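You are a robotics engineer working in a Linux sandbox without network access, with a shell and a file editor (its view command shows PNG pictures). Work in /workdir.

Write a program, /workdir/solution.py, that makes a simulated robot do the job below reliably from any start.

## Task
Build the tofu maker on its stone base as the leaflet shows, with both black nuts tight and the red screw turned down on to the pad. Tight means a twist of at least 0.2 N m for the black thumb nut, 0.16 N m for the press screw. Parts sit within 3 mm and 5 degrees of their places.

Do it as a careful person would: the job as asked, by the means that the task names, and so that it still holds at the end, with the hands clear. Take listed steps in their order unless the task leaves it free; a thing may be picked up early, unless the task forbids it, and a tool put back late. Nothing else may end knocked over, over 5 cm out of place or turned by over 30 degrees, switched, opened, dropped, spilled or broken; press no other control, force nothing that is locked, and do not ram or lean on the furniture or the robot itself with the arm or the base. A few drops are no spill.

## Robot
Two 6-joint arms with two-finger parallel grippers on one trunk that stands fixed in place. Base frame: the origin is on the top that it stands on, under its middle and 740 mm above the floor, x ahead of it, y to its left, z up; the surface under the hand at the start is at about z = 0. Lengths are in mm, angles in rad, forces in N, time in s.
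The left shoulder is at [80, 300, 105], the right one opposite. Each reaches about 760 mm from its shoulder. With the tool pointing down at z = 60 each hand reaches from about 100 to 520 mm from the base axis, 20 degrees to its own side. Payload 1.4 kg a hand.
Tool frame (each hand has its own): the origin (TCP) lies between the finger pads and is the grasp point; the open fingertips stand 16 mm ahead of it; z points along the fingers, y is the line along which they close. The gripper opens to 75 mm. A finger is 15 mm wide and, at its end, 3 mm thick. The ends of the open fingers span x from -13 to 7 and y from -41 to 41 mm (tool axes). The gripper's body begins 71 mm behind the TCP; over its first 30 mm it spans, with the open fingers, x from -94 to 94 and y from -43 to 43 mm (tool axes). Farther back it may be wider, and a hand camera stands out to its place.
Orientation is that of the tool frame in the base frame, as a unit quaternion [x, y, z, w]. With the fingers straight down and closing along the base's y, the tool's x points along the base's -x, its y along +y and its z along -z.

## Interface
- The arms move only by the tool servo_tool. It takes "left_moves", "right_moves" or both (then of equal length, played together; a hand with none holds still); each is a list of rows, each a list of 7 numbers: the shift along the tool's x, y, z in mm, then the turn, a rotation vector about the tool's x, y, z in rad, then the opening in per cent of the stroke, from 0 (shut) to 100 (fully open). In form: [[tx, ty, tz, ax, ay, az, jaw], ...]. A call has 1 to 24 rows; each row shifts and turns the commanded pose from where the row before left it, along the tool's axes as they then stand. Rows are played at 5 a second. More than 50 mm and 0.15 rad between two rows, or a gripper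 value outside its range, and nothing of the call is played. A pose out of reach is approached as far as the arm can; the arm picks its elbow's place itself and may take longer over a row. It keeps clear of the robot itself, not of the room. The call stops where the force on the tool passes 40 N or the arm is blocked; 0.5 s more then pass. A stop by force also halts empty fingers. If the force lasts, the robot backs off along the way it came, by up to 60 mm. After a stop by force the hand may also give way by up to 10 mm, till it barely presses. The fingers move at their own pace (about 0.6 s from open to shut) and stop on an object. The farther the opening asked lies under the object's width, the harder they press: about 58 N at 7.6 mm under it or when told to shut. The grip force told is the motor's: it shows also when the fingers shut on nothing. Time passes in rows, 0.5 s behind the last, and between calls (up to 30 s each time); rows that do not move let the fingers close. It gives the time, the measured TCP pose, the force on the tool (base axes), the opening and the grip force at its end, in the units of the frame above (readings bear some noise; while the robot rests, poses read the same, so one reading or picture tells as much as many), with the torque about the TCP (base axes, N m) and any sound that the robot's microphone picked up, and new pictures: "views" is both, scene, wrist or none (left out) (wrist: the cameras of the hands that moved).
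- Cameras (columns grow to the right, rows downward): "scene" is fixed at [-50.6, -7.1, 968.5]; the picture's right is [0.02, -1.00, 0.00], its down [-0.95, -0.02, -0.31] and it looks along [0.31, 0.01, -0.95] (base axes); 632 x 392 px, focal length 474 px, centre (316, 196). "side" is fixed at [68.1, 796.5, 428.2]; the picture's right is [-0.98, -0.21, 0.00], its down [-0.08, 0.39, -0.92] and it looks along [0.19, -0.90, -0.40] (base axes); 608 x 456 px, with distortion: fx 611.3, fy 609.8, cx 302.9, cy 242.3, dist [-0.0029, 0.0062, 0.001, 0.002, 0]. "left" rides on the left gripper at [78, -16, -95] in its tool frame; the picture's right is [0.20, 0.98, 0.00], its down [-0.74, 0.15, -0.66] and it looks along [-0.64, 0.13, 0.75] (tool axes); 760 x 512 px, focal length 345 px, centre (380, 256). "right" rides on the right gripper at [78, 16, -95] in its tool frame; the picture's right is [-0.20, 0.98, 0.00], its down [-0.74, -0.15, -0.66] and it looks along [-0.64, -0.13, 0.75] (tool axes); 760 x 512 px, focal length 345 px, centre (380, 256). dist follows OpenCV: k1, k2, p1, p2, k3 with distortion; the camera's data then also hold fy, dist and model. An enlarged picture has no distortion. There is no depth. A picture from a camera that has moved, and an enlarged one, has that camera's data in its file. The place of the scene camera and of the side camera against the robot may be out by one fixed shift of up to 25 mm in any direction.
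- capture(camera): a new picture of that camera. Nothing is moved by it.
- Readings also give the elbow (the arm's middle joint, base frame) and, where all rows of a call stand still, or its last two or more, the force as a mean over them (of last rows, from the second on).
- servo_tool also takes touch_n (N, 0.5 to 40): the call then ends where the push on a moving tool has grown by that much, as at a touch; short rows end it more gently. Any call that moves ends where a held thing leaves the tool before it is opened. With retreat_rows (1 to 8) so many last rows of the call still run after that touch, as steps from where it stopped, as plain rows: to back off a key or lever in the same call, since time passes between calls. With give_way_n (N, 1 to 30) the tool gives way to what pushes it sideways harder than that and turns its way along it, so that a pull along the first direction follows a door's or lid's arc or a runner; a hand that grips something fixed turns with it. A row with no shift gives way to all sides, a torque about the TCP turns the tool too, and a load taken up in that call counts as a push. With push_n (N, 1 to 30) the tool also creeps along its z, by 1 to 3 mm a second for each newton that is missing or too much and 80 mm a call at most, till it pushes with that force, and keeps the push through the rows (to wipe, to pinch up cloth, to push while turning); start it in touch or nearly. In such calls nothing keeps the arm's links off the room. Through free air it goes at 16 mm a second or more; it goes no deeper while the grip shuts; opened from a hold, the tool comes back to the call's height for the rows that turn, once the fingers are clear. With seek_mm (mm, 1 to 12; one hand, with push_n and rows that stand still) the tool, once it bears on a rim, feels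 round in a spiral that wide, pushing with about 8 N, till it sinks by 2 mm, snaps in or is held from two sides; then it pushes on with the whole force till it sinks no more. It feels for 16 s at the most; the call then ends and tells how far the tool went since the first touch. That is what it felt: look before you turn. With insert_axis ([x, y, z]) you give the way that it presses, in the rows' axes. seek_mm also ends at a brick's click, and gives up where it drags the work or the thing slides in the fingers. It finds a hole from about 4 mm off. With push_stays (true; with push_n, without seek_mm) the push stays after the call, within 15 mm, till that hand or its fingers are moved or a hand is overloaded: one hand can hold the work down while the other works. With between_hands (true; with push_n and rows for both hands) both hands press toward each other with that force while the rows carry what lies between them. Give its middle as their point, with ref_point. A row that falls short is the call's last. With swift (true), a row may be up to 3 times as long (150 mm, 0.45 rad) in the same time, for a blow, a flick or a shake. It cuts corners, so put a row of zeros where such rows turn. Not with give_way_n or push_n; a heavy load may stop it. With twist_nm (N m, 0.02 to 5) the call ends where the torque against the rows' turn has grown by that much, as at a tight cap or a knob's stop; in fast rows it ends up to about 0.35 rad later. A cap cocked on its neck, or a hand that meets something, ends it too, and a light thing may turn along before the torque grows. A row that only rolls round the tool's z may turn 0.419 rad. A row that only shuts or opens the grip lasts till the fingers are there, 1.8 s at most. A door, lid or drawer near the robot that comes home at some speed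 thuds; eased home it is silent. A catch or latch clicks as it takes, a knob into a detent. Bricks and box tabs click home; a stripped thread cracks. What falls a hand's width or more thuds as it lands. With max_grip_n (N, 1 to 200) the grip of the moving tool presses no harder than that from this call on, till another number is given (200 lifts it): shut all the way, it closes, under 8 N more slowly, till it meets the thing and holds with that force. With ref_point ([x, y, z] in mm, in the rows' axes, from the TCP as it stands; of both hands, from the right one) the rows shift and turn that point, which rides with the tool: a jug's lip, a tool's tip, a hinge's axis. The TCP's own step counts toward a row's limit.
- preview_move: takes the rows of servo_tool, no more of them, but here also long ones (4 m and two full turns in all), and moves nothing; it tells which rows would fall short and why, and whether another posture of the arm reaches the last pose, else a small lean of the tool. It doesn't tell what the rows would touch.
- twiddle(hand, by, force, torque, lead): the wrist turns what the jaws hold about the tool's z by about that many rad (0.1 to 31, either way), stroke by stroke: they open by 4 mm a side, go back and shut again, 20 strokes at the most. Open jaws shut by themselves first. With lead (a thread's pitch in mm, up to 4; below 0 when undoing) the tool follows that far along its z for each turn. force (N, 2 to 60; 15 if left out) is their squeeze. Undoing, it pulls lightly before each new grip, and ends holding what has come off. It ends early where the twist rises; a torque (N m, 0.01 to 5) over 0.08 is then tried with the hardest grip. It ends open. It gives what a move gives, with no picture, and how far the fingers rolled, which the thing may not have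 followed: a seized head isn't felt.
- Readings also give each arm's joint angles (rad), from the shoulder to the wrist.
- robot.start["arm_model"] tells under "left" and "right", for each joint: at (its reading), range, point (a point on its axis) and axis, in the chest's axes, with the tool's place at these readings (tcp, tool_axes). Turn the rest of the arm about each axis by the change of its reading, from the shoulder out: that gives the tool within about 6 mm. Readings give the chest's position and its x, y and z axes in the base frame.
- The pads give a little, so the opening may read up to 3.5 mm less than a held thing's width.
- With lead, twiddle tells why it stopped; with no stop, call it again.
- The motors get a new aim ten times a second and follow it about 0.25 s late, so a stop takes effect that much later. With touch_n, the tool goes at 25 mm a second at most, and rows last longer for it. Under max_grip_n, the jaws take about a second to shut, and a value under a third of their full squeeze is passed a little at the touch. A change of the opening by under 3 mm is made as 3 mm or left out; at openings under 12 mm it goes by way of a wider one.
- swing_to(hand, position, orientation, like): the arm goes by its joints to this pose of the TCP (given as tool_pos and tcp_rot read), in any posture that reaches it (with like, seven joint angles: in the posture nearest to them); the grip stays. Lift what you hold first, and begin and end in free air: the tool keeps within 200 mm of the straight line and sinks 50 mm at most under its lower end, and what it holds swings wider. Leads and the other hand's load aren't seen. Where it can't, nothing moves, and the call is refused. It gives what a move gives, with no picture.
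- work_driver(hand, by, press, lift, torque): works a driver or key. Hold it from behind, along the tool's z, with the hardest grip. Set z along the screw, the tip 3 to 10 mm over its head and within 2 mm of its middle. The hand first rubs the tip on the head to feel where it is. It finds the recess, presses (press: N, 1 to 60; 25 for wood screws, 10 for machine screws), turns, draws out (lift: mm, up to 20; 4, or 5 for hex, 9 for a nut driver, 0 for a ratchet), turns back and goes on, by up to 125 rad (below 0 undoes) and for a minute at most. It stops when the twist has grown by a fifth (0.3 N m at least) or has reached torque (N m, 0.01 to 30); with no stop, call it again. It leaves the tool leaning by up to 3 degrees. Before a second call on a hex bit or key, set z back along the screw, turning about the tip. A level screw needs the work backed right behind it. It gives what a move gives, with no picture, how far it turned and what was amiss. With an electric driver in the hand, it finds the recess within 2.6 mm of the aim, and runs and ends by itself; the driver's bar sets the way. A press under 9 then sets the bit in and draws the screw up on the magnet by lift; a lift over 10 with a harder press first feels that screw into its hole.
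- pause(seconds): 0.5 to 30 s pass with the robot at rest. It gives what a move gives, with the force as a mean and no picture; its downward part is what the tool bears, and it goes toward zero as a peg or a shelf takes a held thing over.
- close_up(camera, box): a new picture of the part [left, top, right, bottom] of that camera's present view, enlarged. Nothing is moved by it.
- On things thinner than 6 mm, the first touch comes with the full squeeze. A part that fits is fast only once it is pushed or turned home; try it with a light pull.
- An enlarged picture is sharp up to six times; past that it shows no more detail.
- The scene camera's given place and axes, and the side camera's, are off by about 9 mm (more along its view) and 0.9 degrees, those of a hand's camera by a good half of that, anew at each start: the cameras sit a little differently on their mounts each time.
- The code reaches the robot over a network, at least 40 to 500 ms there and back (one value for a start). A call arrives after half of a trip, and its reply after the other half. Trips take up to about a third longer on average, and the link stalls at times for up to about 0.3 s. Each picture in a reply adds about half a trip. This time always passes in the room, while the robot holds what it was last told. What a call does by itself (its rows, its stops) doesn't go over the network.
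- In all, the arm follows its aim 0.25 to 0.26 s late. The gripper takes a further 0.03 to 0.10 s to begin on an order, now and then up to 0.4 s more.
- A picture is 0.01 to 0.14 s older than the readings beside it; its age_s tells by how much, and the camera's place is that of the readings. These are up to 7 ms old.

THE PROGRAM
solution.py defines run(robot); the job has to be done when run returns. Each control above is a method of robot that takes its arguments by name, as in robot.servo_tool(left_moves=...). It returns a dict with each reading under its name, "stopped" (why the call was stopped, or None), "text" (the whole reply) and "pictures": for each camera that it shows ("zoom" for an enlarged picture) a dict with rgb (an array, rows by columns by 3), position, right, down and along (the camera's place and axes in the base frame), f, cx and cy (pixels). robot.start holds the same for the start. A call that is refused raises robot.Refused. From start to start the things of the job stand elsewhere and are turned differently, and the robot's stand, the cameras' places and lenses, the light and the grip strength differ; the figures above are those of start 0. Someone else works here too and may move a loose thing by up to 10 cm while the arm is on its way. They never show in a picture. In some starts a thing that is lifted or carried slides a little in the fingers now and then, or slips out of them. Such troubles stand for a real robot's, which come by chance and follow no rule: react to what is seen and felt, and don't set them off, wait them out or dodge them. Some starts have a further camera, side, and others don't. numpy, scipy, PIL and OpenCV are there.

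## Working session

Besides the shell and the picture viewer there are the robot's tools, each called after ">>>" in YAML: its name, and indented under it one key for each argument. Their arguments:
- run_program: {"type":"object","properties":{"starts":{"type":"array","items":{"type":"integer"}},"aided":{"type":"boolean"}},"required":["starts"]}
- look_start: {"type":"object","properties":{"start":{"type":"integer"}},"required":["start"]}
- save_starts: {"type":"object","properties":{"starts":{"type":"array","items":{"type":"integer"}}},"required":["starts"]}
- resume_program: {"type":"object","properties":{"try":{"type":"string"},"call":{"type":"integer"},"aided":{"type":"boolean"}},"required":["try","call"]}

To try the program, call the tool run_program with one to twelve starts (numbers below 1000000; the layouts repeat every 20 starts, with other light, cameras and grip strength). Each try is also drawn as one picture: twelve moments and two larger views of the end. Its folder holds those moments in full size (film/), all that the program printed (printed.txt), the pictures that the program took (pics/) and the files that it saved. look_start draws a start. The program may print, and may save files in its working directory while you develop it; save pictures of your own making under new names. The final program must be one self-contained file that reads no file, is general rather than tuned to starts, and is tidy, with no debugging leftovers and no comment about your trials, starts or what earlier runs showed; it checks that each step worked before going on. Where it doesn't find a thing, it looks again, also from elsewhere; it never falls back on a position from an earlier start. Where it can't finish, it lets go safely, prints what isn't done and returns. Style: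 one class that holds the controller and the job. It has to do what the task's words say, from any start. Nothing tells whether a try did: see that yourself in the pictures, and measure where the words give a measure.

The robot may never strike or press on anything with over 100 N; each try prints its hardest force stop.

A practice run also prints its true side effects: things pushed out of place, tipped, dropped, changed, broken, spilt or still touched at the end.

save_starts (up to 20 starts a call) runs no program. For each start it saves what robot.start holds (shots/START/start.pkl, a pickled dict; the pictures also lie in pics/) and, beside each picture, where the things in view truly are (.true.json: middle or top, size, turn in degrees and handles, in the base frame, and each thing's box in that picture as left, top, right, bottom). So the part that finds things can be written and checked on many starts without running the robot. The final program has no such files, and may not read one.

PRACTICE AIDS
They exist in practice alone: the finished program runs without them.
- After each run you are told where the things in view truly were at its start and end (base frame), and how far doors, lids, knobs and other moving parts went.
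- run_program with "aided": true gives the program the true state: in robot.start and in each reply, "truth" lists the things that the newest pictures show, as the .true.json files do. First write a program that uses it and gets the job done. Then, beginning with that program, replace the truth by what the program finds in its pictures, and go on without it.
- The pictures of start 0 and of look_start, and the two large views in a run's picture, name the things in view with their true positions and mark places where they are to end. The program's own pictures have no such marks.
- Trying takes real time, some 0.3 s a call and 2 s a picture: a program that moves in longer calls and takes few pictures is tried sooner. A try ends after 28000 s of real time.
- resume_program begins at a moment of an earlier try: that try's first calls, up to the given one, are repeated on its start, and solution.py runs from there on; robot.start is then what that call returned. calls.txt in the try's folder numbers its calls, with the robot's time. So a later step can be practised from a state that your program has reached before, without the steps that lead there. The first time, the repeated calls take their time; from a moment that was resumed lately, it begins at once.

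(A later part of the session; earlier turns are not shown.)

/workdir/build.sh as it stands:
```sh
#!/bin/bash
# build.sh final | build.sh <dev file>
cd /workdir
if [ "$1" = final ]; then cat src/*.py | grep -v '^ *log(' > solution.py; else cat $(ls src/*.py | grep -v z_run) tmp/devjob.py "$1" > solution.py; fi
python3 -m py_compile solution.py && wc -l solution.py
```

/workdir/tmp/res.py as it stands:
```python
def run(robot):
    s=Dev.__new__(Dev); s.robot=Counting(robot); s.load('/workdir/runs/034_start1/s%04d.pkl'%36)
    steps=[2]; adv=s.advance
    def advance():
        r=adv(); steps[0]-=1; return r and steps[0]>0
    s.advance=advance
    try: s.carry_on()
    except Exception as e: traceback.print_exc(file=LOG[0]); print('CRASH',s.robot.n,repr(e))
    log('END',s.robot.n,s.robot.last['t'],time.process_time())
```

```bash
cd /workdir; cat src/i_handle.py
```

```text
    # ------------------------------------------------------------ choosing holds

    def cost_at(self, arm, tool, opening, thing, rises, bound=np.inf, slant=0.0):
        """How cramped the hand and its joints are at heights above a pose, and how often that has failed; infinite
        where that passes a bound."""
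        path = [None]
        for rise in rises:
            path.append(angles_for(arm, backed(tool, rise, slant), path[-1], 2.5 * DEG))
            if path[-1] is None:
                return np.inf
        cost = 15 * DEG / min(joint_room(arm, angles) for angles in path[1:])
        cost += 6 * sum(np.linalg.norm(gap(tool, tried) * (1, 1, 1, 60, 60, 60)) < 15 for tried in self.failed)
        for angles in path[1:]:
            room = self.clearance(arm, angles, opening, thing, None, 14.0) if cost < bound else 0
            if room < 1.5:
                return np.inf
            cost += 12 / room - 12 / 14
        return cost

    def ways_to_hold(self, arm, thing, place, grips, final=False):
        """For each of the grips that will do with a thing at a place: the least cost, and the turn and opening for it."""
        spec, ways = HOLDS[thing.kind], {}
        rises = np.linspace(spec.free_at + 1, spec.entry + 8, 4) if final else (1, 12, 25, 50)
        for gape in [spec.gape - 2] if final else [18, 9]:
            opening = min(STROKE, spec.width + gape)
            for k in [k for k in grips if k not in ways]:
                least, (awkward, grip) = np.inf, spec.grips[k]
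                for spin in spec.spins:
                    tool = place @ spin @ grip
                    level = abs(tool[2, 1]) < 10 * DEG and awkwardness(shifted(tool, Z), opening) < np.inf
                    cost = self.cost_at(arm, tool, opening, thing, rises, least) if level else np.inf
                    if cost < least:
                        least = cost
                        ways[k] = SimpleNamespace(cost=cost + awkward / 2 + 3 * (gape == 9), spin=spin, opening=opening)
        return ways

    @staticmethod
    def best_hold(thing, takes, puts):
        """The best grip among those that do both for taking and for putting, or None."""
        spec = HOLDS[thing.kind]
        holds = [SimpleNamespace(cost=takes[k].cost + puts[k].cost, grip=spec.grips[k][1], width=spec.width, slant=0.0,
                                 take=takes[k].spin, put=puts[k].spin, opening=takes[k].opening)
                 for k in takes if k in puts]
        return min(holds, key=lambda hold: hold.cost, default=None)

    def free_spots(self, thing, spots):
        """Those of some poses on the table that are free, each with a cost; the roomiest and nearest first."""
        free = []
        for spot in spots:
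            room, (x, y) = 40.0, spot[:2, 3]
            for body in self.things + self.holders + self.fences + [MAST]:
                if body is not thing and room > 12:
                    room = distance_between(body.shape, body.local, thing.shape, spot, room)
            if room > 12:
                free.append((np.hypot(x - 60, abs(y) + 300) / 100 + max(200 - x, 0) / 30 + 20 / room, spot))
        return sorted(free, key=lambda entry: entry[0])

    def random_spots(self, thing, axes):
        """Free poses on the table, drawn at random, that differ from these axes by a turn about the upright."""
        rest = pose(-Z * (thing.shape.skin @ axes[2]).min(), axes)
        places = self.draws.uniform((185, -210, 0, 0), (440, 230, 0, 2 * np.pi), (700, 4))
        return self.free_spots(thing, [flat_pose(*place) @ rest for place in places])[:200]

    def plan_ferry(self, taker, thing, puts):
        """The arm, hold and spot that best bring an upright thing to where a hand can take it on, or None."""
        every, plans = range(len(HOLDS[thing.kind].grips)), []
        bringers = [(arm, self.ways_to_hold(arm, thing, thing.local, every)) for arm in self.arms]
        bringers = [(arm, takes) for arm, takes in bringers if takes]
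        if not bringers or thing.kind == "screw":
            return None
        yaws = np.arange(0, 180, 30) * DEG if len(HOLDS[thing.kind].spins) == 2 else [0.0]
        spots = [flat_pose(x, y, 0, yaw) for x in range(150, 421, 20) for y in range(-160, 141, 20) for yaw in yaws]
        for cost, spot in self.free_spots(thing, spots)[:200]:
            taking = self.best_hold(thing, self.ways_to_hold(taker, thing, spot, puts), puts)
            for arm, takes in bringers if taking else []:
                hold = self.best_hold(thing, takes, self.ways_to_hold(arm, thing, spot, takes))
                if hold:
                    plans.append(SimpleNamespace(cost=cost + taking.cost + hold.cost, arm=arm, hold=hold, spot=spot @ hold.put))
            if len(plans) >= 12:
                break
        return min(plans, key=lambda plan: plan.cost, default=None)

    def plan_turn(self, taker, thing, puts):
        """The first of the fewest moves that bring a thing, however it lies, to where a hand can take it on, or None."""
        kind, pinches, spins = thing.kind, pinches_of(thing.kind), np.array(HOLDS[thing.kind].spins)
        rests = [pose(-Z * (thing.shape.skin @ SIDES[k][2]).min(), SIDES[k]) for k in RESTS[kind]]
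        spots = [self.random_spots(thing, rest[:3, :3]) for rest in rests]
        at_rest = np.array([awkwardness(rest @ pinches.grips, pinches.widths) for rest in rests])

        @cache
        def ahead(moves):
            """For each rest and pinch, how awkward it is at best to go on from there in so many more moves."""
            if moves:
                return at_rest + (at_rest + pinches.unsure + ahead(moves - 1).min(0)).min(1, keepdims=True)
            return np.where(np.arange(len(rests))[:, None] == 0, at_rest, np.inf)

        def cost_of(arm, k, place, bound):
            opening = pinches.widths[k] + PINCH_GAPE
            return self.cost_at(arm, place @ pinches.grips[k], opening, thing, (4, 15, 35, 55), bound, PINCH_SLANT)

        @cache
        def goes_on(rest, n, moves):
            spot = spots[rest][n][1]
            if moves:
                return any(takes(spot, moves - 1, 30, 7))
            return any(way.cost < 15 for way in self.ways_to_hold(taker, thing, spot, puts).values())

        @cache
        def put(a, k, moves):
            """A spot where an arm can leave the thing from a pinch, so many moves from the end; its cost first."""
            costs = ((cost + cost_of(self.arms[a], k, spot, 9), rest, n) for rest in np.flatnonzero(ahead(moves)[:, k] < np.inf)
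                     for n, (cost, spot) in enumerate(spots[rest]))
            fitting = sorted(itertools.islice((entry for entry in costs if entry[0] < np.inf), 8))
            return next(((cost, spots[rest][n][1]) for cost, rest, n in fitting if goes_on(rest, n, moves)), None)

        def takes(place, moves, tries, bound):
            costs = awkwardness(place @ spins[:, None] @ pinches.grips, pinches.widths) + pinches.unsure + ahead(moves).min(0)
            order = np.argsort(costs * self.draws.uniform(1, 1.5, costs.shape), axis=None)[:np.isfinite(costs).sum()]
            options = ((s, k) for s, k in zip(*np.unravel_index(order, costs.shape)) if slides_on(kind, k))
            for (s, k), (a, arm) in itertools.product(itertools.islice(options, tries), enumerate(self.arms)):
                cost = costs[s, k] + cost_of(arm, k, place @ spins[s], bound)
                if cost < np.inf and put(a, k, moves):
                    width = pinches.widths[k]
                    hold = SimpleNamespace(grip=pinches.grips[k], take=spins[s], width=width, opening=width + PINCH_GAPE,
                                           slant=PINCH_SLANT)
                    yield SimpleNamespace(cost=cost + put(a, k, moves)[0], arm=arm, hold=hold, spot=put(a, k, moves)[1])

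        for moves in range(3):
            plans = list(itertools.islice(takes(thing.local, moves, 600, np.inf), 6))
            if plans:
                log("turn plan", moves, [round(float(plan.cost), 1) for plan in plans])
                return min(plans, key=lambda plan: plan.cost)
        return None

    # ------------------------------------------------------------ picking and placing

    def steer(self, arm, wanted, within, tries=3):
        """Looks and corrects till the tool is near the pose that wanted() gives: within (level mm, upright mm, deg).
        Gives how many times that it is still off."""
        for attempt in range(tries + 1):
            miss = gap(arm.tool.local, wanted())
            off = (np.array([np.hypot(*miss[:2]), abs(miss[2]), np.linalg.norm(miss[3:]) / DEG]) / within).max()
            if off < 1 or attempt == tries:
                return off
            self.glide(arm, wanted(), 12, look=True)

    def pick(self, arm, thing, hold):
        """Takes a thing and lifts it."""
        def over(rise):
            return backed(thing.local @ hold.take @ hold.grip, rise, hold.slant)

        sure = SEEN if thing.checked else FOUND - 0.06
        self.failed.append(over(0))
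        self.travel(arm, over(50), hold.opening)
        self.confirm(thing, sure)
        self.steer(arm, partial(over, 25), (3, 4, 2))
        self.confirm(thing, sure)
        if self.steer(arm, partial(over, -1 if hold.slant else 0), (2, 2, 1.5), 5) > 2.3:
            thing.fall = 0
            raise Trouble("the fingers do not get down round the " + thing.kind)
        self.set_jaw(arm, 0, rest=2, max_grip_n=200)
        if not -4.5 < arm.opening - hold.width < 5:
            self.set_jaw(arm, hold.opening, rest=2)
            thing.fall = 0
            raise Trouble("the fingers do not close on the " + thing.kind)
        self.failed.pop()
        thing.hold, thing.origin, thing.returning = hold, thing.local @ hold.take, False
        thing.checked, thing.levels = False, [0.0, SLAB_TOP, thing.local[2, 3]]
        slide = between(np.eye(4), inverse(arm.tool.local) @ thing.origin @ hold.grip) * (1, 0, 1, 0, 1, 0)
        in_hand = nudged(np.eye(4), slide) @ inverse(hold.grip)
        self.relocate(thing, in_hand, ON_TABLE, arm.tool)
        thing.slack, thing.usual = carried(spread(1.2, 0.5, 1.2, 1, 2, 1), in_hand), 0.75
        arm.held = thing
        self.lift(arm, 35, look=True)

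    def tool_for(self, arm, goal, rise=0.0):
        """The tool's pose that brings what it holds to a goal, or that far above it."""
        return shifted(goal @ inverse(arm.held.local), Z * rise)

    def offset_from(self, arm, goal):
        return world(arm.held)[:3, 3] - goal[:3, 3]

    def relax(self, arm):
        """Takes the strain off the arm where it stands."""
        self.play(arm, [slack_aim(arm, arm.angles)], rest=1)

    def let_go(self, arm, gape, fall):
        """Opens the fingers and rises; what was held may sink by so much. Gives the thing."""
        self.relax(arm)
        thing = self.release(arm, fall)
        self.set_jaw(arm, min(STROKE, arm.opening + gape), rest=2)
        if thing.hold.slant:
            self.glide(arm, arm.tool.local @ pose(-Z * thing.hold.slant), 8)
        self.lift(arm, 30)
        return thing

    def sink(self, arm, goal, end):
        """Lowers what is held in short steps till it is that high over its goal or rests on something."""
        heights = [np.inf, np.inf, self.offset_from(arm, goal)[2]]
        while end + 0.5 < heights[-1] < heights[-3] - 2.5:
            self.glide(arm, self.tool_for(arm, goal, max(heights[-1] - 4.5, end - 3)), 3, free=False)
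            heights.append(self.offset_from(arm, goal)[2])

    def bear(self, arm, goal, shifts, load):
        """Aims what is held at level shifts from its goal, bearing down on whatever holds it up with a load (N)."""
        centre = self.tool_for(arm, goal, self.offset_from(arm, goal)[2])
        path = path_through(arm, [shifted(centre, np.r_[shift, 0]) for shift in shifts], arm.angles)
        if path is None:
            raise Trouble("a pose is out of the %s arm's reach" % arm.hand)
        self.play(arm, aims_for(arm, path[1:] + strain(arm, world(arm.held)[:3, 3], -Z * load)))

    def work_in(self, arm, goal, home, widest):
        """Slides what is held round widening circles about its goal; tells whether it sank on the way."""
        aim, level = np.split(self.offset_from(arm, goal()), [2])
        centre, radius, spots, angle = np.zeros(2), 4.0, [], np.arctan2(-aim[1], -aim[0]) - np.pi / 4
        while radius <= widest:
            angles = angle + np.arange(7) * np.pi / 12
            arc = centre + radius * np.c_[np.cos(angles), np.sin(angles)]
            arc += np.maximum(1 - np.arange(7) / 4, 0)[:, None] * (aim - arc[0])
            self.bear(arm, goal(), arc[1:], 3.0)
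            aim, angle, offset = arc[-1], angles[-1], self.offset_from(arm, goal())
            log("   stir", radius, centre, aim, d6(gap(goal(), world(arm.held))), arm.force)
            spots.append(offset[:2])
            if offset[2] < max(home, level - 5):
                return True
            if len(spots) == 4:
                centre, radius, spots = np.clip(centre - 1.3 * np.mean(spots, axis=0), -7, 7), radius + 1.5, []
                self.look(arm)
        return False

    def lower(self, arm, goal, entry, end, home):
        """Lowers what is held from above the height entry to the height end over the place that goal() gives. It is in
        once it is under the height home."""
        if arm.held.kind not in THREADS:
            arm.held.levels.append(goal()[2, 3])
        self.travel(arm, self.tool_for(arm, goal(), entry + 14))
        if SLAB_TOP - 5 < goal()[2, 3] < SLAB_TOP + 5:
            self.confirm(self.named("base")[0], 0.3)
        widest, height, dodge = HOLDS[arm.held.kind].stir, entry, np.zeros(6)
        for _ in range(40 // widest):
            self.steer(arm, lambda: self.tool_for(arm, nudged(goal(), dodge), height + 4), (1.2, 2.5, 1))
            for _ in range(8):
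                self.sink(arm, nudged(goal(), dodge), end)
                self.look(arm)
                log("   sunk", d6(gap(goal(), world(arm.held))), arm.force)
                if self.offset_from(arm, goal())[2] < home:
                    return
                if not self.work_in(arm, goal, home, widest):
                    break
            height = self.offset_from(arm, goal())[2] + 2
            dodge = self.draws.uniform(-1, 1, 6) * (1.5, 0.5, 0, 0, 2 * DEG, 0.3 * DEG)
            self.glide(arm, self.tool_for(arm, goal(), height + 8), 8, look=True)
            if any(thing.placed and thing.misses >= 3 for thing in self.things):
                break
        raise Trouble("the %s does not go in" % arm.held.kind)

    def stand_down(self, arm, place, entry=3):
        """Sets what is held at a place where it stands free."""
        self.lower(arm, lambda: place, entry, 0, 4)
        thing = self.let_go(arm, min(14, arm.held.hold.opening - arm.held.hold.width), 1)
        if self.inspect(thing) is None:
            raise Trouble("the %s is not where it was set down" % thing.kind)

    def put_back(self, arm):
        """Sets what is held down where it was taken or, once that has failed, on a free spot of the table."""
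        thing, place = arm.held, arm.held.origin
        if thing.returning:
            place = next((spot for _, spot in self.random_spots(thing, place[:3, :3])
                          if self.cost_at(arm, self.tool_for(arm, spot), thing.hold.opening, thing, (2, 25, 50)) < 9), place)
        thing.returning = True
        self.stand_down(arm, place, HOLDS[thing.kind].entry if place[2, 3] > 3 else 3)

    def plan_fetch(self, thing, goal):
        """The next move toward setting a thing at a goal, by the left hand if it can; the last move has no spot."""
        for arm in self.arms:
            place = self.facing(arm, goal, 0, 0) if thing.kind in THREADS else goal
            puts = self.ways_to_hold(arm, thing, place, range(len(HOLDS[thing.kind].grips)), final=True)
            hold = self.best_hold(thing, self.ways_to_hold(arm, thing, thing.local, puts), puts)
            if hold:
                return SimpleNamespace(arm=arm, hold=hold, spot=None)
            move = puts and (self.plan_ferry(arm, thing, puts) or self.plan_turn(arm, thing, puts))
            if move:
                return move
        thing.fall = 0
        raise Trouble("no hand can get at the " + thing.kind)

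    def fetch(self, thing, goal):
        """Takes a thing with a hand that can set it at a goal, by way of spots on the table if need be."""
        for _ in range(5):
            move = self.plan_fetch(thing, goal)
            log("MOVE", thing.kind, move.arm.hand, move.hold.width, move.hold.slant, move.hold.grip[:3, 3], None if move.spot is None else (move.spot[:3, 3], move.spot[:3, 2]))
            self.pick(move.arm, thing, move.hold)
            if move.spot is None:
                return move.arm
            self.stand_down(move.arm, move.spot)
        raise Trouble("the %s does not come to lie within reach" % thing.kind)

    @staticmethod
    def sits(actual, kind, place, within=2.6):
        """Tells whether a pose of a part is at a place, by so many mm and a few degrees."""
        misses = [gap(place @ spin, actual) for spin in HOLDS[kind].spins[:2]]
        if len(HOLDS[kind].spins) > 2:
            misses = [np.r_[misses[0][:3], cross(Z, actual[:3, 2])]]
        return any(max(np.hypot(*miss[:2]), abs(miss[2])) < within and np.linalg.norm(miss[3:]) < 4 * DEG for miss in misses)

    def set_in(self, thing, place):
        """Fetches a part, sets it at the place that place() gives, and checks that it sits there."""
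        if self.sits(thing.local, thing.kind, place()):
            return
        arm = self.fetch(thing, place())
        spec, put = HOLDS[thing.kind], thing.hold.put
        self.lower(arm, lambda: place() @ put, spec.entry, spec.free_at, spec.home)
        for _ in range(2):
            offset = self.offset_from(arm, place())
            if np.hypot(*offset[:2]) > 1.2:
                self.glide(arm, self.tool_for(arm, place() @ put, offset[2]), 3, free=False)
        view = self.inspect(self.let_go(arm, spec.gape, max(self.offset_from(arm, place())[2], 0) + 1))
        log("SET", thing.kind, d6(gap(place() @ put, thing.local)))
        if view is None or not self.sits(thing.local, thing.kind, place()):
            raise Trouble("the %s does not sit in its place" % thing.kind)
        self.tie(thing, place() @ put, spread(0.7, 0.7, 0.2, 0.3, 0.15, 0.5))
        self.observe([view], 3)
```

```bash
cd /workdir; cat src/j_turn.py src/k_job.py src/z_run.py
```

```text
    # ------------------------------------------------------------ screwing
    # The wrist cannot point straight down at this height, so the leaning hand swings round the thread's axis.

    def facing(self, arm, seat, height, angle):
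        """A threaded part's pose at a height over its seat, turned by an angle from the way that the arm reaches out."""
        out = seat[:3, 3] - arm.linkage.point[0]
        return flat_pose(*(seat[:3, 3] + Z * height), np.arctan2(out[1], out[0]) + angle)

    def widest_swing(self, arm, seat, height, grip, choices):
        """The first of the angles (deg) to which the hand can swing either way."""
        for angle in np.array(choices) * DEG:
            if all(angles_for(arm, self.facing(arm, seat, height, way * angle) @ grip) is not None for way in (1, -1)):
                return angle
        raise Trouble("the %s hand has no room to turn" % arm.hand)

    def swing(self, arm, start, grip, by, sink=0.0, load=0.0, **options):
        """Sets the jaws, then turns the hand about the upright axis of a pose as it sinks; tells if the twist stopped it."""
        count = int(abs(by) / 0.125) + 1
        steps = [start @ flat_pose(0, 0, -sink * s, by * s) @ grip for s in np.arange(1, count + 1) / count]
        path = path_through(arm, steps, arm.angles)
        if path is None:
            raise Trouble("a pose is out of the %s arm's reach" % arm.hand)
        stopped = self.play(arm, [None] + aims_for(arm, path[1:] + strain(arm, start[:3, 3], -Z * load)), **options)
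        log("swing", round(by / DEG), stopped, d6(gap(steps[-1], arm.tool.local)), arm.force, arm.torque.round(2).tolist(), arm.opening, self.robot.last["t"])
        return stopped

    def holds_fast(self, arm):
        """Tells whether what is in the hand stays down under a light pull."""
        height, point = arm.tool.local[2, 3], world(arm.held)[:3, 3]
        self.play(arm, [slack_aim(arm, arm.angles) + strain(arm, point, Z * pull) for pull in (0, 2.5, 5, 7)], rest=1)
        self.relax(arm)
        log("pull", arm.tool.local[2, 3] - height, arm.force)
        return arm.tool.local[2, 3] - height < 2.5

    def start_thread(self, arm, seat):
        """Sets what is held on its thread and turns it till that holds it; then leaves it to the thread."""
        spec, unveer = HOLDS[arm.held.kind], flat_pose(0, 0, 0, np.pi - yaw_of(arm.held.hold.grip))
        for _ in range(3):
            grip = unveer @ inverse(arm.held.local)
            first = self.widest_swing(arm, seat(), spec.entry + 16, grip, range(60, 0, -10)) - 5 * DEG
            self.lower(arm, lambda: self.facing(arm, seat(), 0, first) @ unveer, spec.entry, spec.free_at, spec.home)
            height, grip = self.offset_from(arm, seat())[2], unveer @ inverse(arm.held.local)
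            last = self.widest_swing(arm, seat(), height, grip, (60, 45, 30, 15))
            self.swing(arm, self.facing(arm, seat(), height, first), grip, -first - last, load=3.0, look=True)
            if self.holds_fast(arm):
                return self.inspect(self.let_go(arm, spec.gape, 1))
        raise Trouble("the %s does not take on its thread" % arm.held.kind)

    def regrip(self, arm, thing, seat, grip, most, look=False):
        """Opens the fingers and swings them back round a part, lobe by lobe, up to an angle; gives that angle."""
        ahead = self.facing(arm, seat, max(thing.local[2, 3] - seat[2, 3], 0), 0)
        now = wrap(yaw_of(arm.tool.local @ inverse(grip)) - yaw_of(ahead))
        by = min((most + 8 * DEG - now) // (60 * DEG) * 60 * DEG, most - now)
        arm.jaw = HOLDS[thing.kind].width + 16
        self.swing(arm, ahead @ flat_pose(0, 0, 0, now), grip, by)
        wanted = ahead @ flat_pose(0, 0, 0, now + by) @ grip
        miss = gap(arm.tool.local, wanted)[:3]
        arm.command = shifted(arm.command, -0.6 * miss)
        if look or np.linalg.norm(miss) > 2:
            self.glide(arm, wanted, 5, look=look, free=False)
        return now + by

    def run_down(self, arm, thing, seat, grip, free):
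        """Turns a started part in light strokes till it meets its seat; adds the twists read as it ran to free."""
        thread = THREADS[thing.kind]
        for count in range(50):
            half = self.widest_swing(arm, seat(), max(thing.local[2, 3] - seat()[2, 3], 0), grip, (60, 45, 30))
            first = self.regrip(arm, thing, seat(), grip, half, look=count % 3 == 0)
            height = max(thing.local[2, 3] - seat()[2, 3], 0)
            start, arm.jaw = self.facing(arm, seat(), height, first), 0
            stopped = self.swing(arm, start, grip, -first - half, min(height, thread.pitch * (first + half) / (2 * np.pi)),
                                 max_grip_n=thread.squeeze, twist_nm=0.15)
            if not -4.5 < arm.opening - HOLDS[thing.kind].width < 5:
                raise Trouble("the fingers do not close on the " + thing.kind)
            yaw = yaw_of(arm.tool.local @ inverse(grip))
            height = max(height - thread.pitch * wrap(yaw_of(start) - yaw) / (2 * np.pi), 0)
            thing.local = flat_pose(*(seat()[:3, 3] + Z * height), yaw)
            self.loosen(thing, spread(0.1, 0.1, 0.3, 0.1, 0.1, 3))
            if stopped or height < 0.3 and count % 6 == 5:
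                return
            free.append(arm.torque[2])
        raise Trouble("the %s does not run down" % thing.kind)

    def tighten(self, arm, thing, seat, grip, free):
        """Turns a seated part on in small steps; tells whether it took its twist. Free is the reading with no twist."""
        tight = THREADS[thing.kind].tight
        self.regrip(arm, thing, seat(), grip, 55 * DEG, look=True)
        self.set_jaw(arm, 0, max_grip_n=200)
        aim, start, twists = present_aim(arm), arm.angles, [0.0]
        about, held = thing.local[:3, 3], arm.tool.local
        for angle in np.arange(1.5, 60, 1.5) * DEG:
            angles = angles_for(arm, pose(about, turn(-Z * angle)) @ pose(-about) @ held, start)
            if angles is None:
                break
            self.play(arm, [aim + angles - start], rest=2)
            twists.append(arm.torque[2] - free)
            if twists[-1] > tight:
                self.play(arm, [], rest=2)
                twists.append(arm.torque[2] - free)
            log("tight", round(angle / DEG, 1), d6(gap(held, arm.tool.local)), arm.force, np.round(twists[-2:], 2).tolist(), arm.opening)
            if min(twists[-2:]) > tight:
                return True
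        return False

    def on_thread(self, thing, seat):
        offset = thing.local[:3, 3] - seat[:3, 3]
        return thing.fall is None and np.hypot(*offset[:2]) < 4 and -4 < offset[2] < HOLDS[thing.kind].home

    def screw_on(self, thing, seat):
        """Fetches a threaded part unless it is on its thread, turns it down to the seat that seat() gives, and tightens it."""
        arm, spec = self.left, HOLDS[thing.kind]
        grip, free = spec.grips[0][1], []
        if not self.on_thread(thing, seat()):
            self.start_thread(self.fetch(thing, seat()), seat)
        if not self.on_thread(thing, seat()):
            raise Trouble("the %s is not on its thread" % thing.kind)
        height = thing.local[2, 3] - seat()[2, 3]
        angle = wrap(yaw_of(thing.local) - yaw_of(self.facing(arm, seat(), 0, 0)), 60 * DEG)
        self.relocate(thing, self.facing(arm, seat(), height, angle), spread(0.5, 0.5, 1, 0.1, 0.1, 3))
        self.travel(arm, self.facing(arm, seat(), height + 35, angle) @ grip, spec.width + 16)
        self.steer(arm, lambda: self.facing(arm, seat(), height + 20, angle) @ grip, (3, 4, 2))
        self.steer(arm, lambda: self.facing(arm, seat(), height, angle) @ grip, (2, 2, 2))
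        try:
            for _ in range(5):
                self.run_down(arm, thing, seat, grip, free)
                if self.tighten(arm, thing, seat, grip, np.median(free or [0.1])):
                    break
            else:
                raise Trouble("the %s does not come tight" % thing.kind)
        finally:
            thing.fall, thing.levels = 0, [seat()[2, 3]]
            self.relax(arm)
            self.set_jaw(arm, spec.width + 16, rest=2)
            self.lift(arm, 30)
        self.inspect(thing)
        log("SET", thing.kind, thing.local[:3, 3] - seat()[:3, 3])
        if thing.fall is not None or not self.sits(thing.local, thing.kind, seat(), 3):
            raise Trouble("the %s is not down on its seat" % thing.kind)

    # ------------------------------------------------------------ the job

    def on_base(self, x, y, z, yaw=0.0):
        return self.named("base")[0].local @ flat_pose(x, y, z, yaw)

    def over_base(self, thing, point=(0, 0, 0)):
        """Where a point of a thing lies in the base's frame."""
        return apply(inverse(self.on_base(0, 0, 0)) @ world(thing), point)

    def plate_place(self):
        return self.on_base(0, 0, SLAB_TOP)

    def long_wall_place(self, side):
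        """Midway between plate and rail, and in line with the other long wall."""
        others = [self.over_base(wall)[0] for wall in self.named("long wall", True)]
        plate = self.over_base(self.named("plate")[0])
        return self.on_base(np.clip(sum(others[:1]), -1, 1), side * LONG_WALL_Y + np.clip(plate[1], -1, 1) / 2, SLAB_TOP)

    def short_wall_place(self, end):
        """Across the notches of both long walls."""
        notches = [max((self.over_base(wall, (way * SHORT_WALL_X, 0, 45)) for way in (1, -1)), key=lambda p: end * p[0])
                   for wall in self.named("long wall")]
        middle, across = np.mean(notches, axis=0), notches[0] - notches[1]
        return self.on_base(*middle[:2], SLAB_TOP, np.arctan2(across[1], across[0]))

    def board_place(self):
        """As near to the base's middle as the walls allow."""
        middle = np.array([np.mean([self.over_base(wall, Z * 55)[axis] for wall in self.named(kind)])
                           for axis, kind in enumerate(("short wall", "long wall"))])
        return self.on_base(*(middle - np.clip(middle, -0.7, 0.7)), SLAB_TOP + WALL_HEIGHT - 12)

    def pad_place(self):
        return self.on_base(*self.over_base(self.named("board")[0], Z * 32)[:2], SLAB_TOP + WALL_HEIGHT + 20)

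    def beam_place(self):
        return self.on_base(0, 0, SHOULDER)

    def nut_place(self, end):
        return self.on_base(end * POST_X, 0, SHOULDER + 20)

    def screw_place(self):
        return self.on_base(*self.over_base(self.named("beam")[0], Z * 20)[:2], SLAB_TOP + WALL_HEIGHT + 36)

    def steps(self):
        """The leaflet's steps in their order: a kind of part, and what gives its place."""
        return [("plate", self.plate_place),
                ("long wall", partial(self.long_wall_place, 1)), ("long wall", partial(self.long_wall_place, -1)),
                ("short wall", partial(self.short_wall_place, 1)), ("short wall", partial(self.short_wall_place, -1)),
                ("board", self.board_place), ("pad", self.pad_place), ("beam", self.beam_place),
                ("nut", partial(self.nut_place, 1)), ("nut", partial(self.nut_place, -1)), ("screw", self.screw_place)]

    def next_step(self):
        for kind, place in self.steps():
            if not any(np.linalg.norm(thing.local[:3, 3] - place()[:3, 3]) < 15 for thing in self.named(kind, True)):
                return kind, place
        return None

    def install(self, kind, place):
        """Sets in a part of a kind: one that has been handled if there is one, or else the nearest."""
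        thing = min(self.named(kind, False),
                    key=lambda thing: (thing.hold is None, np.linalg.norm(thing.local[:3, 3] - place()[:3, 3])))
        (self.screw_on if kind in THREADS else self.set_in)(thing, place)
        thing.placed = True

    def advance(self):
        """Does the first step that is not done; tells whether there was one."""
        self.take_stock()
        step = self.next_step()
        if step:
            self.install(*step)
        return bool(step)

    def persist(self, action, tries=8):
        """Does an action, beginning it anew after each mishap."""
        for _ in range(tries - 1):
            try:
                return action()
            except self.mishaps as trouble:
                log("TROUBLE", self.robot.n, trouble)
                print("%s; trying again" % trouble)
        return action()

    def withdraw(self):
        """Sets down whatever is held and takes the hands clear."""
        for arm in self.arms:
            if arm.held:
                self.put_back(arm)
            self.park(arm)

    def build(self):
        try:
            for arm in self.arms:
                self.calibrate(arm)
            self.persist(self.survey, 3)
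            if all(self.persist(self.advance) for _ in range(2 * len(KIT))):
                raise Trouble("parts keep coming out of their places")
            print("The tofu maker is built.")
        except self.mishaps as trouble:
            undone = self.missing() + [thing.kind for thing in self.things if not thing.placed]
            print("Not done (%s): %s." % (trouble, ", ".join(kind for kind in undone if kind != "base")))
        with suppress(*self.mishaps):
            self.persist(self.withdraw, 4)


def run(robot):
    TofuBuilder(robot).build()
```

```bash
cd /workdir; cat tmp/p2.py; echo ------; cat tmp/prev2.py; echo ------; cat tmp/t10.py; echo -----; cat tmp/ed.py; cat tmp/drop3.py; cat tmp/t5.py
```

```text
def run(robot):
    s=Dev(robot); rec=[]; rng=np.random.default_rng(1)
    L,R=s.arms
    for a in s.arms:
        side=1 if a is L else -1
        s.follow(a,np.array(s.rise(a,a.angles,225)),35)
        s.travel(a,hand_pose((290, side * 370, 225), side * 10 * DEG, 22 * DEG))
    n=0
    while n<900:
        a=s.arms[int(n%4==3)]; side=1 if a is L else -1
        near=rng.random()<0.7
        p=(rng.uniform(60,260),side*rng.uniform(100,420),rng.uniform(15,330)) if near else (rng.uniform(60,480),side*rng.uniform(-200,400),rng.uniform(15,340))
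        T=hand_pose(p,rng.uniform(-3.1,3.1),rng.uniform(-20,55)*DEG)
        q=angles_for(a,T)
        if q is None: continue
        n+=1
        q0=solve_joints(a.linkage,a.command,a.angles)
        path=[q0+(q-q0)*u for u in 1-(1-np.arange(1,25)/24)**1.5]
        poses=[a.command]+[forward(a.linkage,x)[0] for x in path]
        rows=[[*map(float,between(A,B)),100.0] for A,B in zip(poses,poses[1:])]
        try: r=robot.preview_move(**{a.hand+'_moves':rows})
        except Exception as e: r={'text':'REFUSED '+str(e)}
        rec.append((a.hand,np.array(path),r['text']))
    pickle.dump((rec,{k:v for k,v in robot.start.items()}),open('prev.pkl','wb'))
    print(rec[0][2][:300])
------
from dev import *
import re,collections
rec,st=pickle.load(open('/workdir/runs/028_start46/prev.pkl','rb'))
s=Dev(FakeRobot(st))
def seg(P,a,b):
    u=np.clip((P-a)@(b-a)/((b-a)@(b-a)),0,1); d=np.linalg.norm(P-a-u[:,None]*(b-a),axis=1); return d.min()
def feats(a,q):
    T,J,_=forward(a.linkage,q)
    parts={'fing':np.vstack([apply(T@pose(Y*sd*37.5),FINGERS[sd].skin) for sd in(1,-1)]),'palm':apply(T,PALM.skin),'lens':apply(T,a.lens.shape.skin),'wrist':J[4:]}
    segs={'foot':(J[0]*(1,1,0),J[0]*(1,1,0)+Z*105),'upper':(J[1],J[2]),'mast':(np.zeros(3),Z*400)}
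    return {(p,g):seg(P,*S) for p,P in parts.items() for g,S in segs.items()}
ok=[];bad=[];info=[]
for h,p,t in rec:
    a=getattr(s,h); m=re.search(r'\(row (\d+): ([^;]*);',t)
    if m and 'body' in t:
        i=int(m.group(1))-1; bad.append(feats(a,p[i])); ok.append(feats(a,p[i-1])); info.append((h,p[i]/DEG,forward(a.linkage,p[i])[0][:3,3]))
    elif not m: ok.append(feats(a,p[-1]))
keys=list(ok[0]); O=np.array([[f[k] for k in keys] for f in ok]); B=np.array([[f[k] for k in keys] for f in bad])
for j,k in enumerate(keys): print(k,np.percentile(O[:,j],[0,.5,2,5]),np.percentile(B[:,j],[0,10,30,50]))
pickle.dump((keys,O,B,info),open('prev2.pkl','wb'))
# greedy cover
th=O.min(0).copy()
while True:
    un=~(B<th).any(1)
    print('uncovered',un.sum(),'false',(O<th).any(1).sum(),th)
    if un.sum()==0: break
    best=None
    for j in range(len(keys)):
        for t in np.sort(B[un,j])[:40]+.1:
            t2=th.copy(); t2[j]=t
            gain=un.sum()-(~(B<t2).any(1)).sum(); cost=(O<t2).any(1).sum()-(O<th).any(1).sum()
            if best is None or gain/(cost+3)>best[0]: best=(gain/(cost+3),t2)
    th=best[1]
------
from dev import *
import pickle
run=sys.argv[1]; rec=[]; f=open(f'/workdir/runs/{run}/rec.pkl','rb')
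while True:
    try: rec.append(pickle.load(f))
    except EOFError: break
s=load_state(0,sorted(glob.glob(f'/workdir/runs/{run}/s*.pkl'))[-1][14:])
for spec in sys.argv[2:]:
    n,h=spec.split(':'); r=rec[int(n)][2]; arm=s.left if h=='l' else s.right
    q=read_joints(r,arm.hand); T=true_pose(arm,q); R=read_pose(r,arm.hand)
    parts=hand_parts(T,r[arm.hand+'_opening'])+[(arm.lens.shape,T)]
    j=apply(arm.foot,forward(arm.linkage,q)[1]); foot=j[0]*(1,1,0)
    sk=[apply(p,sh.skin) for sh,p in parts]
    print(n,'tcp',T[:3,3],'z',T[:3,2].round(2).tolist(),'x',T[:3,0].round(2).tolist(),'q',(q/DEG).round().tolist())
    print('   low',[round(float(k[:,2].min())) for k in sk],'foot',[round(float(distance_to_line(k,foot,foot+Z*j[1,2]))) for k in sk],'upper',[round(float(distance_to_line(k,*j[1:3]))) for k in sk],'mast',[round(float(np.hypot(*k.T[:2]).min())) for k in sk],'j4,j5,j6',j[3:].round().tolist())
-----
def sub(p,old,new,n=1):
    s=open(p).read(); assert old in s,(p,old); open(p,'w').write(s.replace(old,new) if n==0 else s.replace(old,new,n))
def span(p,a,b,new):
    s=open(p).read(); i=s.index(a); j=s.index(b,i) if b else len(s); open(p,'w').write(s[:i]+new+s[j:])
A,B,C,D,E,F,G,H,I,J,K=['/workdir/src/'+n+'.py' for n in 'a_math b_shape c_parts d_fit e_arm f_find g_core h_find i_handle j_turn k_job'.split()]
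DEV='/workdir/tmp/devjob.py'
class Drop(Dev):
    def plan(s,seed,p):
        s.rng=np.random.default_rng(seed); s.todo=[k for k in KIT[1:] if s.rng.uniform()<p.get(k,0.25)]; s.count=None
    def pick(s,arm,thing,hold):
        s.count=None
        r=super().pick(arm,thing,hold)
        if thing.kind in s.todo and hasattr(hold,'put') and s.rng.uniform()<(0.9 if arm is s.left else 0.3) and getattr(s,'spared',None) is not thing:
            s.todo.remove(thing.kind); s.count=int(s.rng.choice([0,1,1,2,2,3])); s.spared=thing
        return r
    def play(s,arm,aims,*a,**k):
        if arm.held and s.count is not None and len(aims)>2:
            s.count-=1
            if s.count<0:
                s.count=None; super().play(arm,aims[:int(s.rng.integers(1,len(aims)))])
                t=s.release(arm,0); s.set_jaw(arm,min(75,arm.opening+14),rest=3); s.forget(t)
                log('DROP',t.kind,t.local[:3,3]); print('DROP',t.kind,t.local[:3,3].round().astype(int).tolist(),end=' ')
                raise Trouble('.')
        return super().play(arm,aims,*a,**k)
    def recover(s,thing):
        super().recover(thing); print(' found',thing.local[:3,3].round().astype(int).tolist(),int(np.arccos(thing.local[2,2])/DEG),s.err(thing))
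def run(robot):
    s=Drop(robot); s.plan(int(abs(robot.start['left_tool_pos'][0]*10+robot.start['right_tool_pos'][2]*1000)),{})
    try: s.build()
    except Exception as e: traceback.print_exc(file=LOG[0]); print('CRASH',s.robot.n,repr(e))
    log('END',s.robot.n,s.robot.last['t'],time.process_time())
from dev import *
SAVE[0]=False; LOG[0]=open('/dev/null','w')
rng=np.random.default_rng(int(sys.argv[1]))
STATES={'plate':'138/s0011','long wall':'138/s0033','short wall':'138/s0163','board':'138/s0264','pad':'138/s0291','beam':'120/','nut':'120/','screw':'120/'}
def state(kind):
    run=rng.choice([120,121,123,124,125,132,133,135])
    for f in sorted(glob.glob(f'/workdir/runs/032_start{run}/s*.pkl')):
        s=load_state(0,f[14:]); st=s.next_step()
        if st and st[0]==kind: s.mark_surroundings(); return s,st[1]
for spec in sys.argv[2:]:
    kind,side,n=spec.split(':'); kind=kind.replace('_',' ')
    for _ in range(int(n)):
        s,place=state(kind); thing=s.named(kind,False)[0]; R=SIDES[int(side)]
        rest=pose(-Z*(thing.shape.skin@R[2]).min(),R)
        while True:
            T=flat_pose(rng.uniform(150,430),rng.uniform(-300,350),0,rng.uniform(0,6.3))@rest
            if s.free_spots(thing,[T]): break
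        thing.local=T; t0=time.time(); out=[]
        try:
            for _ in range(5):
                m=s.plan_fetch(thing,place())
                if m.spot is None: out.append(f'final {m.arm.hand[0]} {m.hold.cost:.0f}'); break
                a=thing.local@m.hold.take@m.hold.grip; b=m.spot@m.hold.grip
                lean=lambda t:int(np.degrees(np.arctan2(-t[2,0],-t[2,2])))
                out.append(f'{m.arm.hand[0]} w{m.hold.width:.0f} {lean(a)}>{lean(b)} tip{apply(a,Z*16)[2]:.0f}/{apply(b,Z*16)[2]:.0f} @{m.spot[0,3]:.0f},{m.spot[1,3]:.0f} c{m.cost:.0f}'); thing.local=m.spot
        except Trouble as e: out.append('FAIL')
        print(kind,side,T[:2,3].round().astype(int),int(yaw_of(T@inverse(rest))/DEG),' | '.join(out),'%.0fs'%(time.time()-t0),flush=True)
```

```bash
cd /workdir; cat tmp/devjob.py; cat tmp/full.py; cat tmp/lg.sh; cat res.sh
```

```text
# ======================= dev only
import pickle, time, traceback, os, glob
np.set_printoptions(precision=1,suppress=True,linewidth=170)
NAMES={'tofu maker base':'base','drain plate':'plate','long mould wall':'long wall','short mould wall':'short wall','pressing board':'board','pressure pad':'pad','cross beam':'beam','black thumb nut':'nut','press screw':'screw'}
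SHORT={'base':'B','plate':'P','long wall':'L','short wall':'S','board':'Bd','pad':'Pd','beam':'Bm','nut':'N','screw':'Sc'}
def d6(v): return np.r_[v[:3],v[3:]/DEG]
LOG=[None]; SAVE=[True]
def log(*a):
    if LOG[0] is None: LOG[0]=open('log.txt','w')
    print(*a,file=LOG[0],flush=True)
def overlay(view,bodies,blockers,scale=1):
    im=cv2.resize(view.rgb[...,::-1],None,fx=scale,fy=scale,interpolation=cv2.INTER_CUBIC).copy()
    for b in bodies:
        s=outline(view,b,blockers)
        for p,a,l,lb in zip(s.pixel,s.along,s.length,s.limb):
            q=[tuple((((p+k*a*min(l,14)*0.25)+0.5)*scale*16-8).astype(int).tolist()) for k in(-1,1)]
            cv2.line(im,q[0],q[1],(0,255,0) if lb else (255,255,0),1,cv2.LINE_AA,4)
    return im
def bare(r):
    return dict(r,pictures={c:{k:v for k,v in p.items() if k!='rgb'} for c,p in r.get('pictures',{}).items()})
class Counting:
    def __init__(s,r):
        s._r=r; s.n=0; s.start=r.start; s.Refused=r.Refused; s.last=r.start; s.truth=r.start.get('truth')
        s.f=open('rec.pkl','wb') if SAVE[0] else None
        if s.f: pickle.dump(('start',{},bare(r.start)),s.f)
    def __getattr__(s,k):
        f=getattr(s._r,k)
        def g(**kw):
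            s.n+=1
            try: r=f(**kw)
            except s.Refused as e:
                if s.f: pickle.dump((k,kw,str(e)),s.f); s.f.flush()
                raise
            if s.f: pickle.dump((k,kw,bare(r)),s.f); s.f.flush()
            if 't' in r: s.last=r
            if r.get('truth'): s.truth=r['truth']
            extra=[l for l in r.get('text','').split('\n') if l and not l.startswith(('t:','left_','right_','chest','left joints','right joints','taken'))]
            if extra and k=='servo_tool': log(f'  #{s.n} TEXT',extra)
            return r
        return g
class Dev(TofuBuilder):
    def __init__(s,robot):
        super().__init__(Counting(robot))
    def from_truth(s):
        for t in s.robot.start['truth']:
            if t['name'] in NAMES:
                k=NAMES[t['name']]
                s.add_thing(k,flat_pose(*t['centre'][:2],t['foot_top_z'][0],t['yaw']*DEG),spread(1,1,1,3,3,3) if k=='screw' else spread(1,1,.6,.8,.3,1) if 'wall' in k else spread(1,1,.05,.03,.03,1))
    def err(s,b):
        T=world(b); ts=[t for t in s.robot.truth or [] if NAMES.get(t['name'])==b.kind]
        if not ts: return ''
        c=apply(T,(b.shape.skin.min(0)+b.shape.skin.max(0))/2)
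        t=min(ts,key=lambda t:np.linalg.norm(c[:2]-t['centre'][:2])); z=apply(T,b.shape.skin)[:,2].min()
        return '(%.0f %.0f %.0f%s)'%(*(c[:2]-t['centre'][:2]),z-t['foot_top_z'][0],' tilt%s'%t['tilt'] if t.get('tilt') else '')
    def observe(s,views,*a,**k):
        t0=time.process_time(); r=super().observe(views,*a,**k)
        if SAVE[0]: cv2.imwrite(f'o{s.robot.n:04d}.jpg',overlay(views[0],s.things,s.things))
        log(f'  #{s.robot.n} t={s.robot.last["t"]} cpu{time.process_time()-t0:.1f} seen',' '.join(f"{SHORT[b.kind]}{int(b.share*100)}{s.err(b) if any(b is x for x in r) else '!'}" for b in s.things if b.share and b.parent is None))
        return r
    def track(s,arm):
        h=arm.held.local; super().track(arm); d=d6(between(np.eye(4),arm.held.local@inverse(h)))
        log(f'  #{s.robot.n} held {arm.held.kind} {arm.held.share:.2f} op {arm.opening} grip {s.robot.last[arm.hand+"_grip_force"]}',d,s.err(arm.held),'SLID' if np.abs(d).max()>3 else '')
    def pick(s,arm,thing,hold):
        log('PICK',arm.hand,thing.kind,thing.local[:3,3]); return super().pick(arm,thing,hold)
    def follow(s,arm,path,*a,**k):
        r=super().follow(arm,path,*a,**k)
        log(f'#{s.robot.n} {arm.hand} at',arm.tool.local[:3,3],'miss',d6(gap(arm.tool.local,true_pose(arm,path[-1]))),'F',arm.force)
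        return r
    def discover(s,view):
        t0=time.process_time(); super().discover(view); log('DISCOVER cpu %.1f missing'%(time.process_time()-t0),s.missing())
    def follow_lead(s,scene,thing,spot):
        s._views=[]; log('FOLLOW',thing.kind,spot[:3,3],spot[:3,2]); r=super().follow_lead(scene,thing,spot)
        if SAVE[0]:
            lite=lambda v:dict(rgb=v.rgb,f=v.f,centre=v.centre,cam=world(v.frame),hands=[world(h) for h in v.hands])
            pickle.dump(dict(kind=thing.kind,views=[lite(v) for v in [scene]+s._views],things=[(t.kind,t.local) for t in s.things],truth=s.robot.truth,last=thing.local,lead=spot,first=lite(s.first_scene),first_known=s.first_known,found=r and r.place),open('h%04d.pkl'%s.robot.n,'wb'))
            if r:
                b=new_frame(r.place,None,thing.shape); cv2.imwrite('h%04d.jpg'%s.robot.n,np.hstack([overlay(v,[b],s.things+[b]) for v in s._views]))
        if r: h=thing.local; thing.local=r.place; log('FOUND',thing.kind,r.place[:3,3],'z axis',r.place[:3,2].round(2).tolist(),'%.2f'%r.share,s.err(thing)); thing.local=h
        del s._views
        return r
    def marked(s,view,kind):
        v=super().marked(view,kind); getattr(s,'_views',[]).append(v); return v
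    def advance(s):
        if SAVE[0]: s.dump('s%04d'%s.robot.n)
        return super().advance()
    def install(s,kind,place):
        log('INSTALL',kind,'call',s.robot.n,'t',s.robot.last['t'],'cpu %.0f'%time.process_time())
        return super().install(kind,place)
    def dump(s,name):
        r=s.robot; s.robot=None; v=[(a,a.__dict__.pop('view',None)) for a in s.arms]
        sh=[(t,t.shape) for t in s.things+s.lost]; fs=s.first_scene
        if fs is not None:
            if not os.path.exists('first.pkl'): pickle.dump(fs,open('first.pkl','wb'))
            s.first_scene=os.path.abspath('first.pkl')
        for t,_ in sh: t.shape=None
        pickle.dump(dict({k:v for k,v in s.__dict__.items() if not callable(v) and k!='mishaps'},calls=r.n),open(name+'.pkl','wb')); s.robot=r
        for t,x in sh: t.shape=x
        s.first_scene=fs
        for a,x in v: a.view=x
    def load(s,f):
        r=s.robot; s.__dict__.update(pickle.load(open(f,'rb'))); s.robot=r; s.mishaps=(Trouble,r.Refused); s.left,s.right=s.arms; r.n=s.calls
        for a in s.arms: vars(a).setdefault('lag',LAG_START); vars(a).setdefault('lag_cov',np.diag(LAG_SIGMA**2))
        vars(s).setdefault('scene_size',(392,632)); vars(s).setdefault('lost',[]); vars(s).setdefault('failed',[])
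        if not vars(s).get('first_known'): s.first_known=[(t.kind,t.local) for t in pickle.load(open(sorted(glob.glob(os.path.dirname(f)+'/s*.pkl'))[0],'rb'))['things']]
        if isinstance(vars(s).get('first_scene'),str): s.first_scene=pickle.load(open(os.path.dirname(f)+'/first.pkl','rb'))
        for a in s.arms: a.palm.shape=PALM; a.fingers[0].shape,a.fingers[1].shape=FINGERS[1],FINGERS[-1]
        for t in s.things+s.lost: t.shape=SHAPES[t.kind]; vars(t).setdefault('levels',[0.]); vars(t).setdefault('hold',None)
    def carry_on(s):
        s.survey=lambda:None; s.calibrate=lambda a:None
        s.build()
def run(robot):
    s=Dev(robot)
    try: s.build()
    except Exception as e: traceback.print_exc(file=LOG[0]); print('CRASH',s.robot.n,repr(e))
    log('END',s.robot.n,s.robot.last['t'],time.process_time())
#!/bin/bash
# lg.sh run from to [pattern to drop]
python3 - "$@" <<'PY'
import sys,re
run,a,b=sys.argv[1],int(sys.argv[2]),int(sys.argv[3]); drop=sys.argv[4] if len(sys.argv)>4 else 'hunt|guess|seen|stir|level'
n=0
for l in open(f'/workdir/runs/{run}/log.txt'):
    m=re.match(r'\s*#(\d+)',l)
    if m: n=int(m[1])
    if a<=n<=b and not re.search(drop,l): print(re.sub(r'\s+',' ',l.replace('array','')).strip()[:210])
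PY
#!/bin/bash
# res.sh <run> <call> : dev build that resumes from a dump
cd /workdir
cat > tmp/res.py <<EOT
def run(robot):
    s=Dev.__new__(Dev); s.robot=Counting(robot); s.load('/workdir/runs/$1/s%04d.pkl'%$2)
    steps=[${3:-99}]; adv=s.advance
    def advance():
        r=adv(); steps[0]-=1; return r and steps[0]>0
    s.advance=advance
    try: s.carry_on()
    except Exception as e: traceback.print_exc(file=LOG[0]); print('CRASH',s.robot.n,repr(e))
    log('END',s.robot.n,s.robot.last['t'],time.process_time())
EOT
./build.sh tmp/res.py
```

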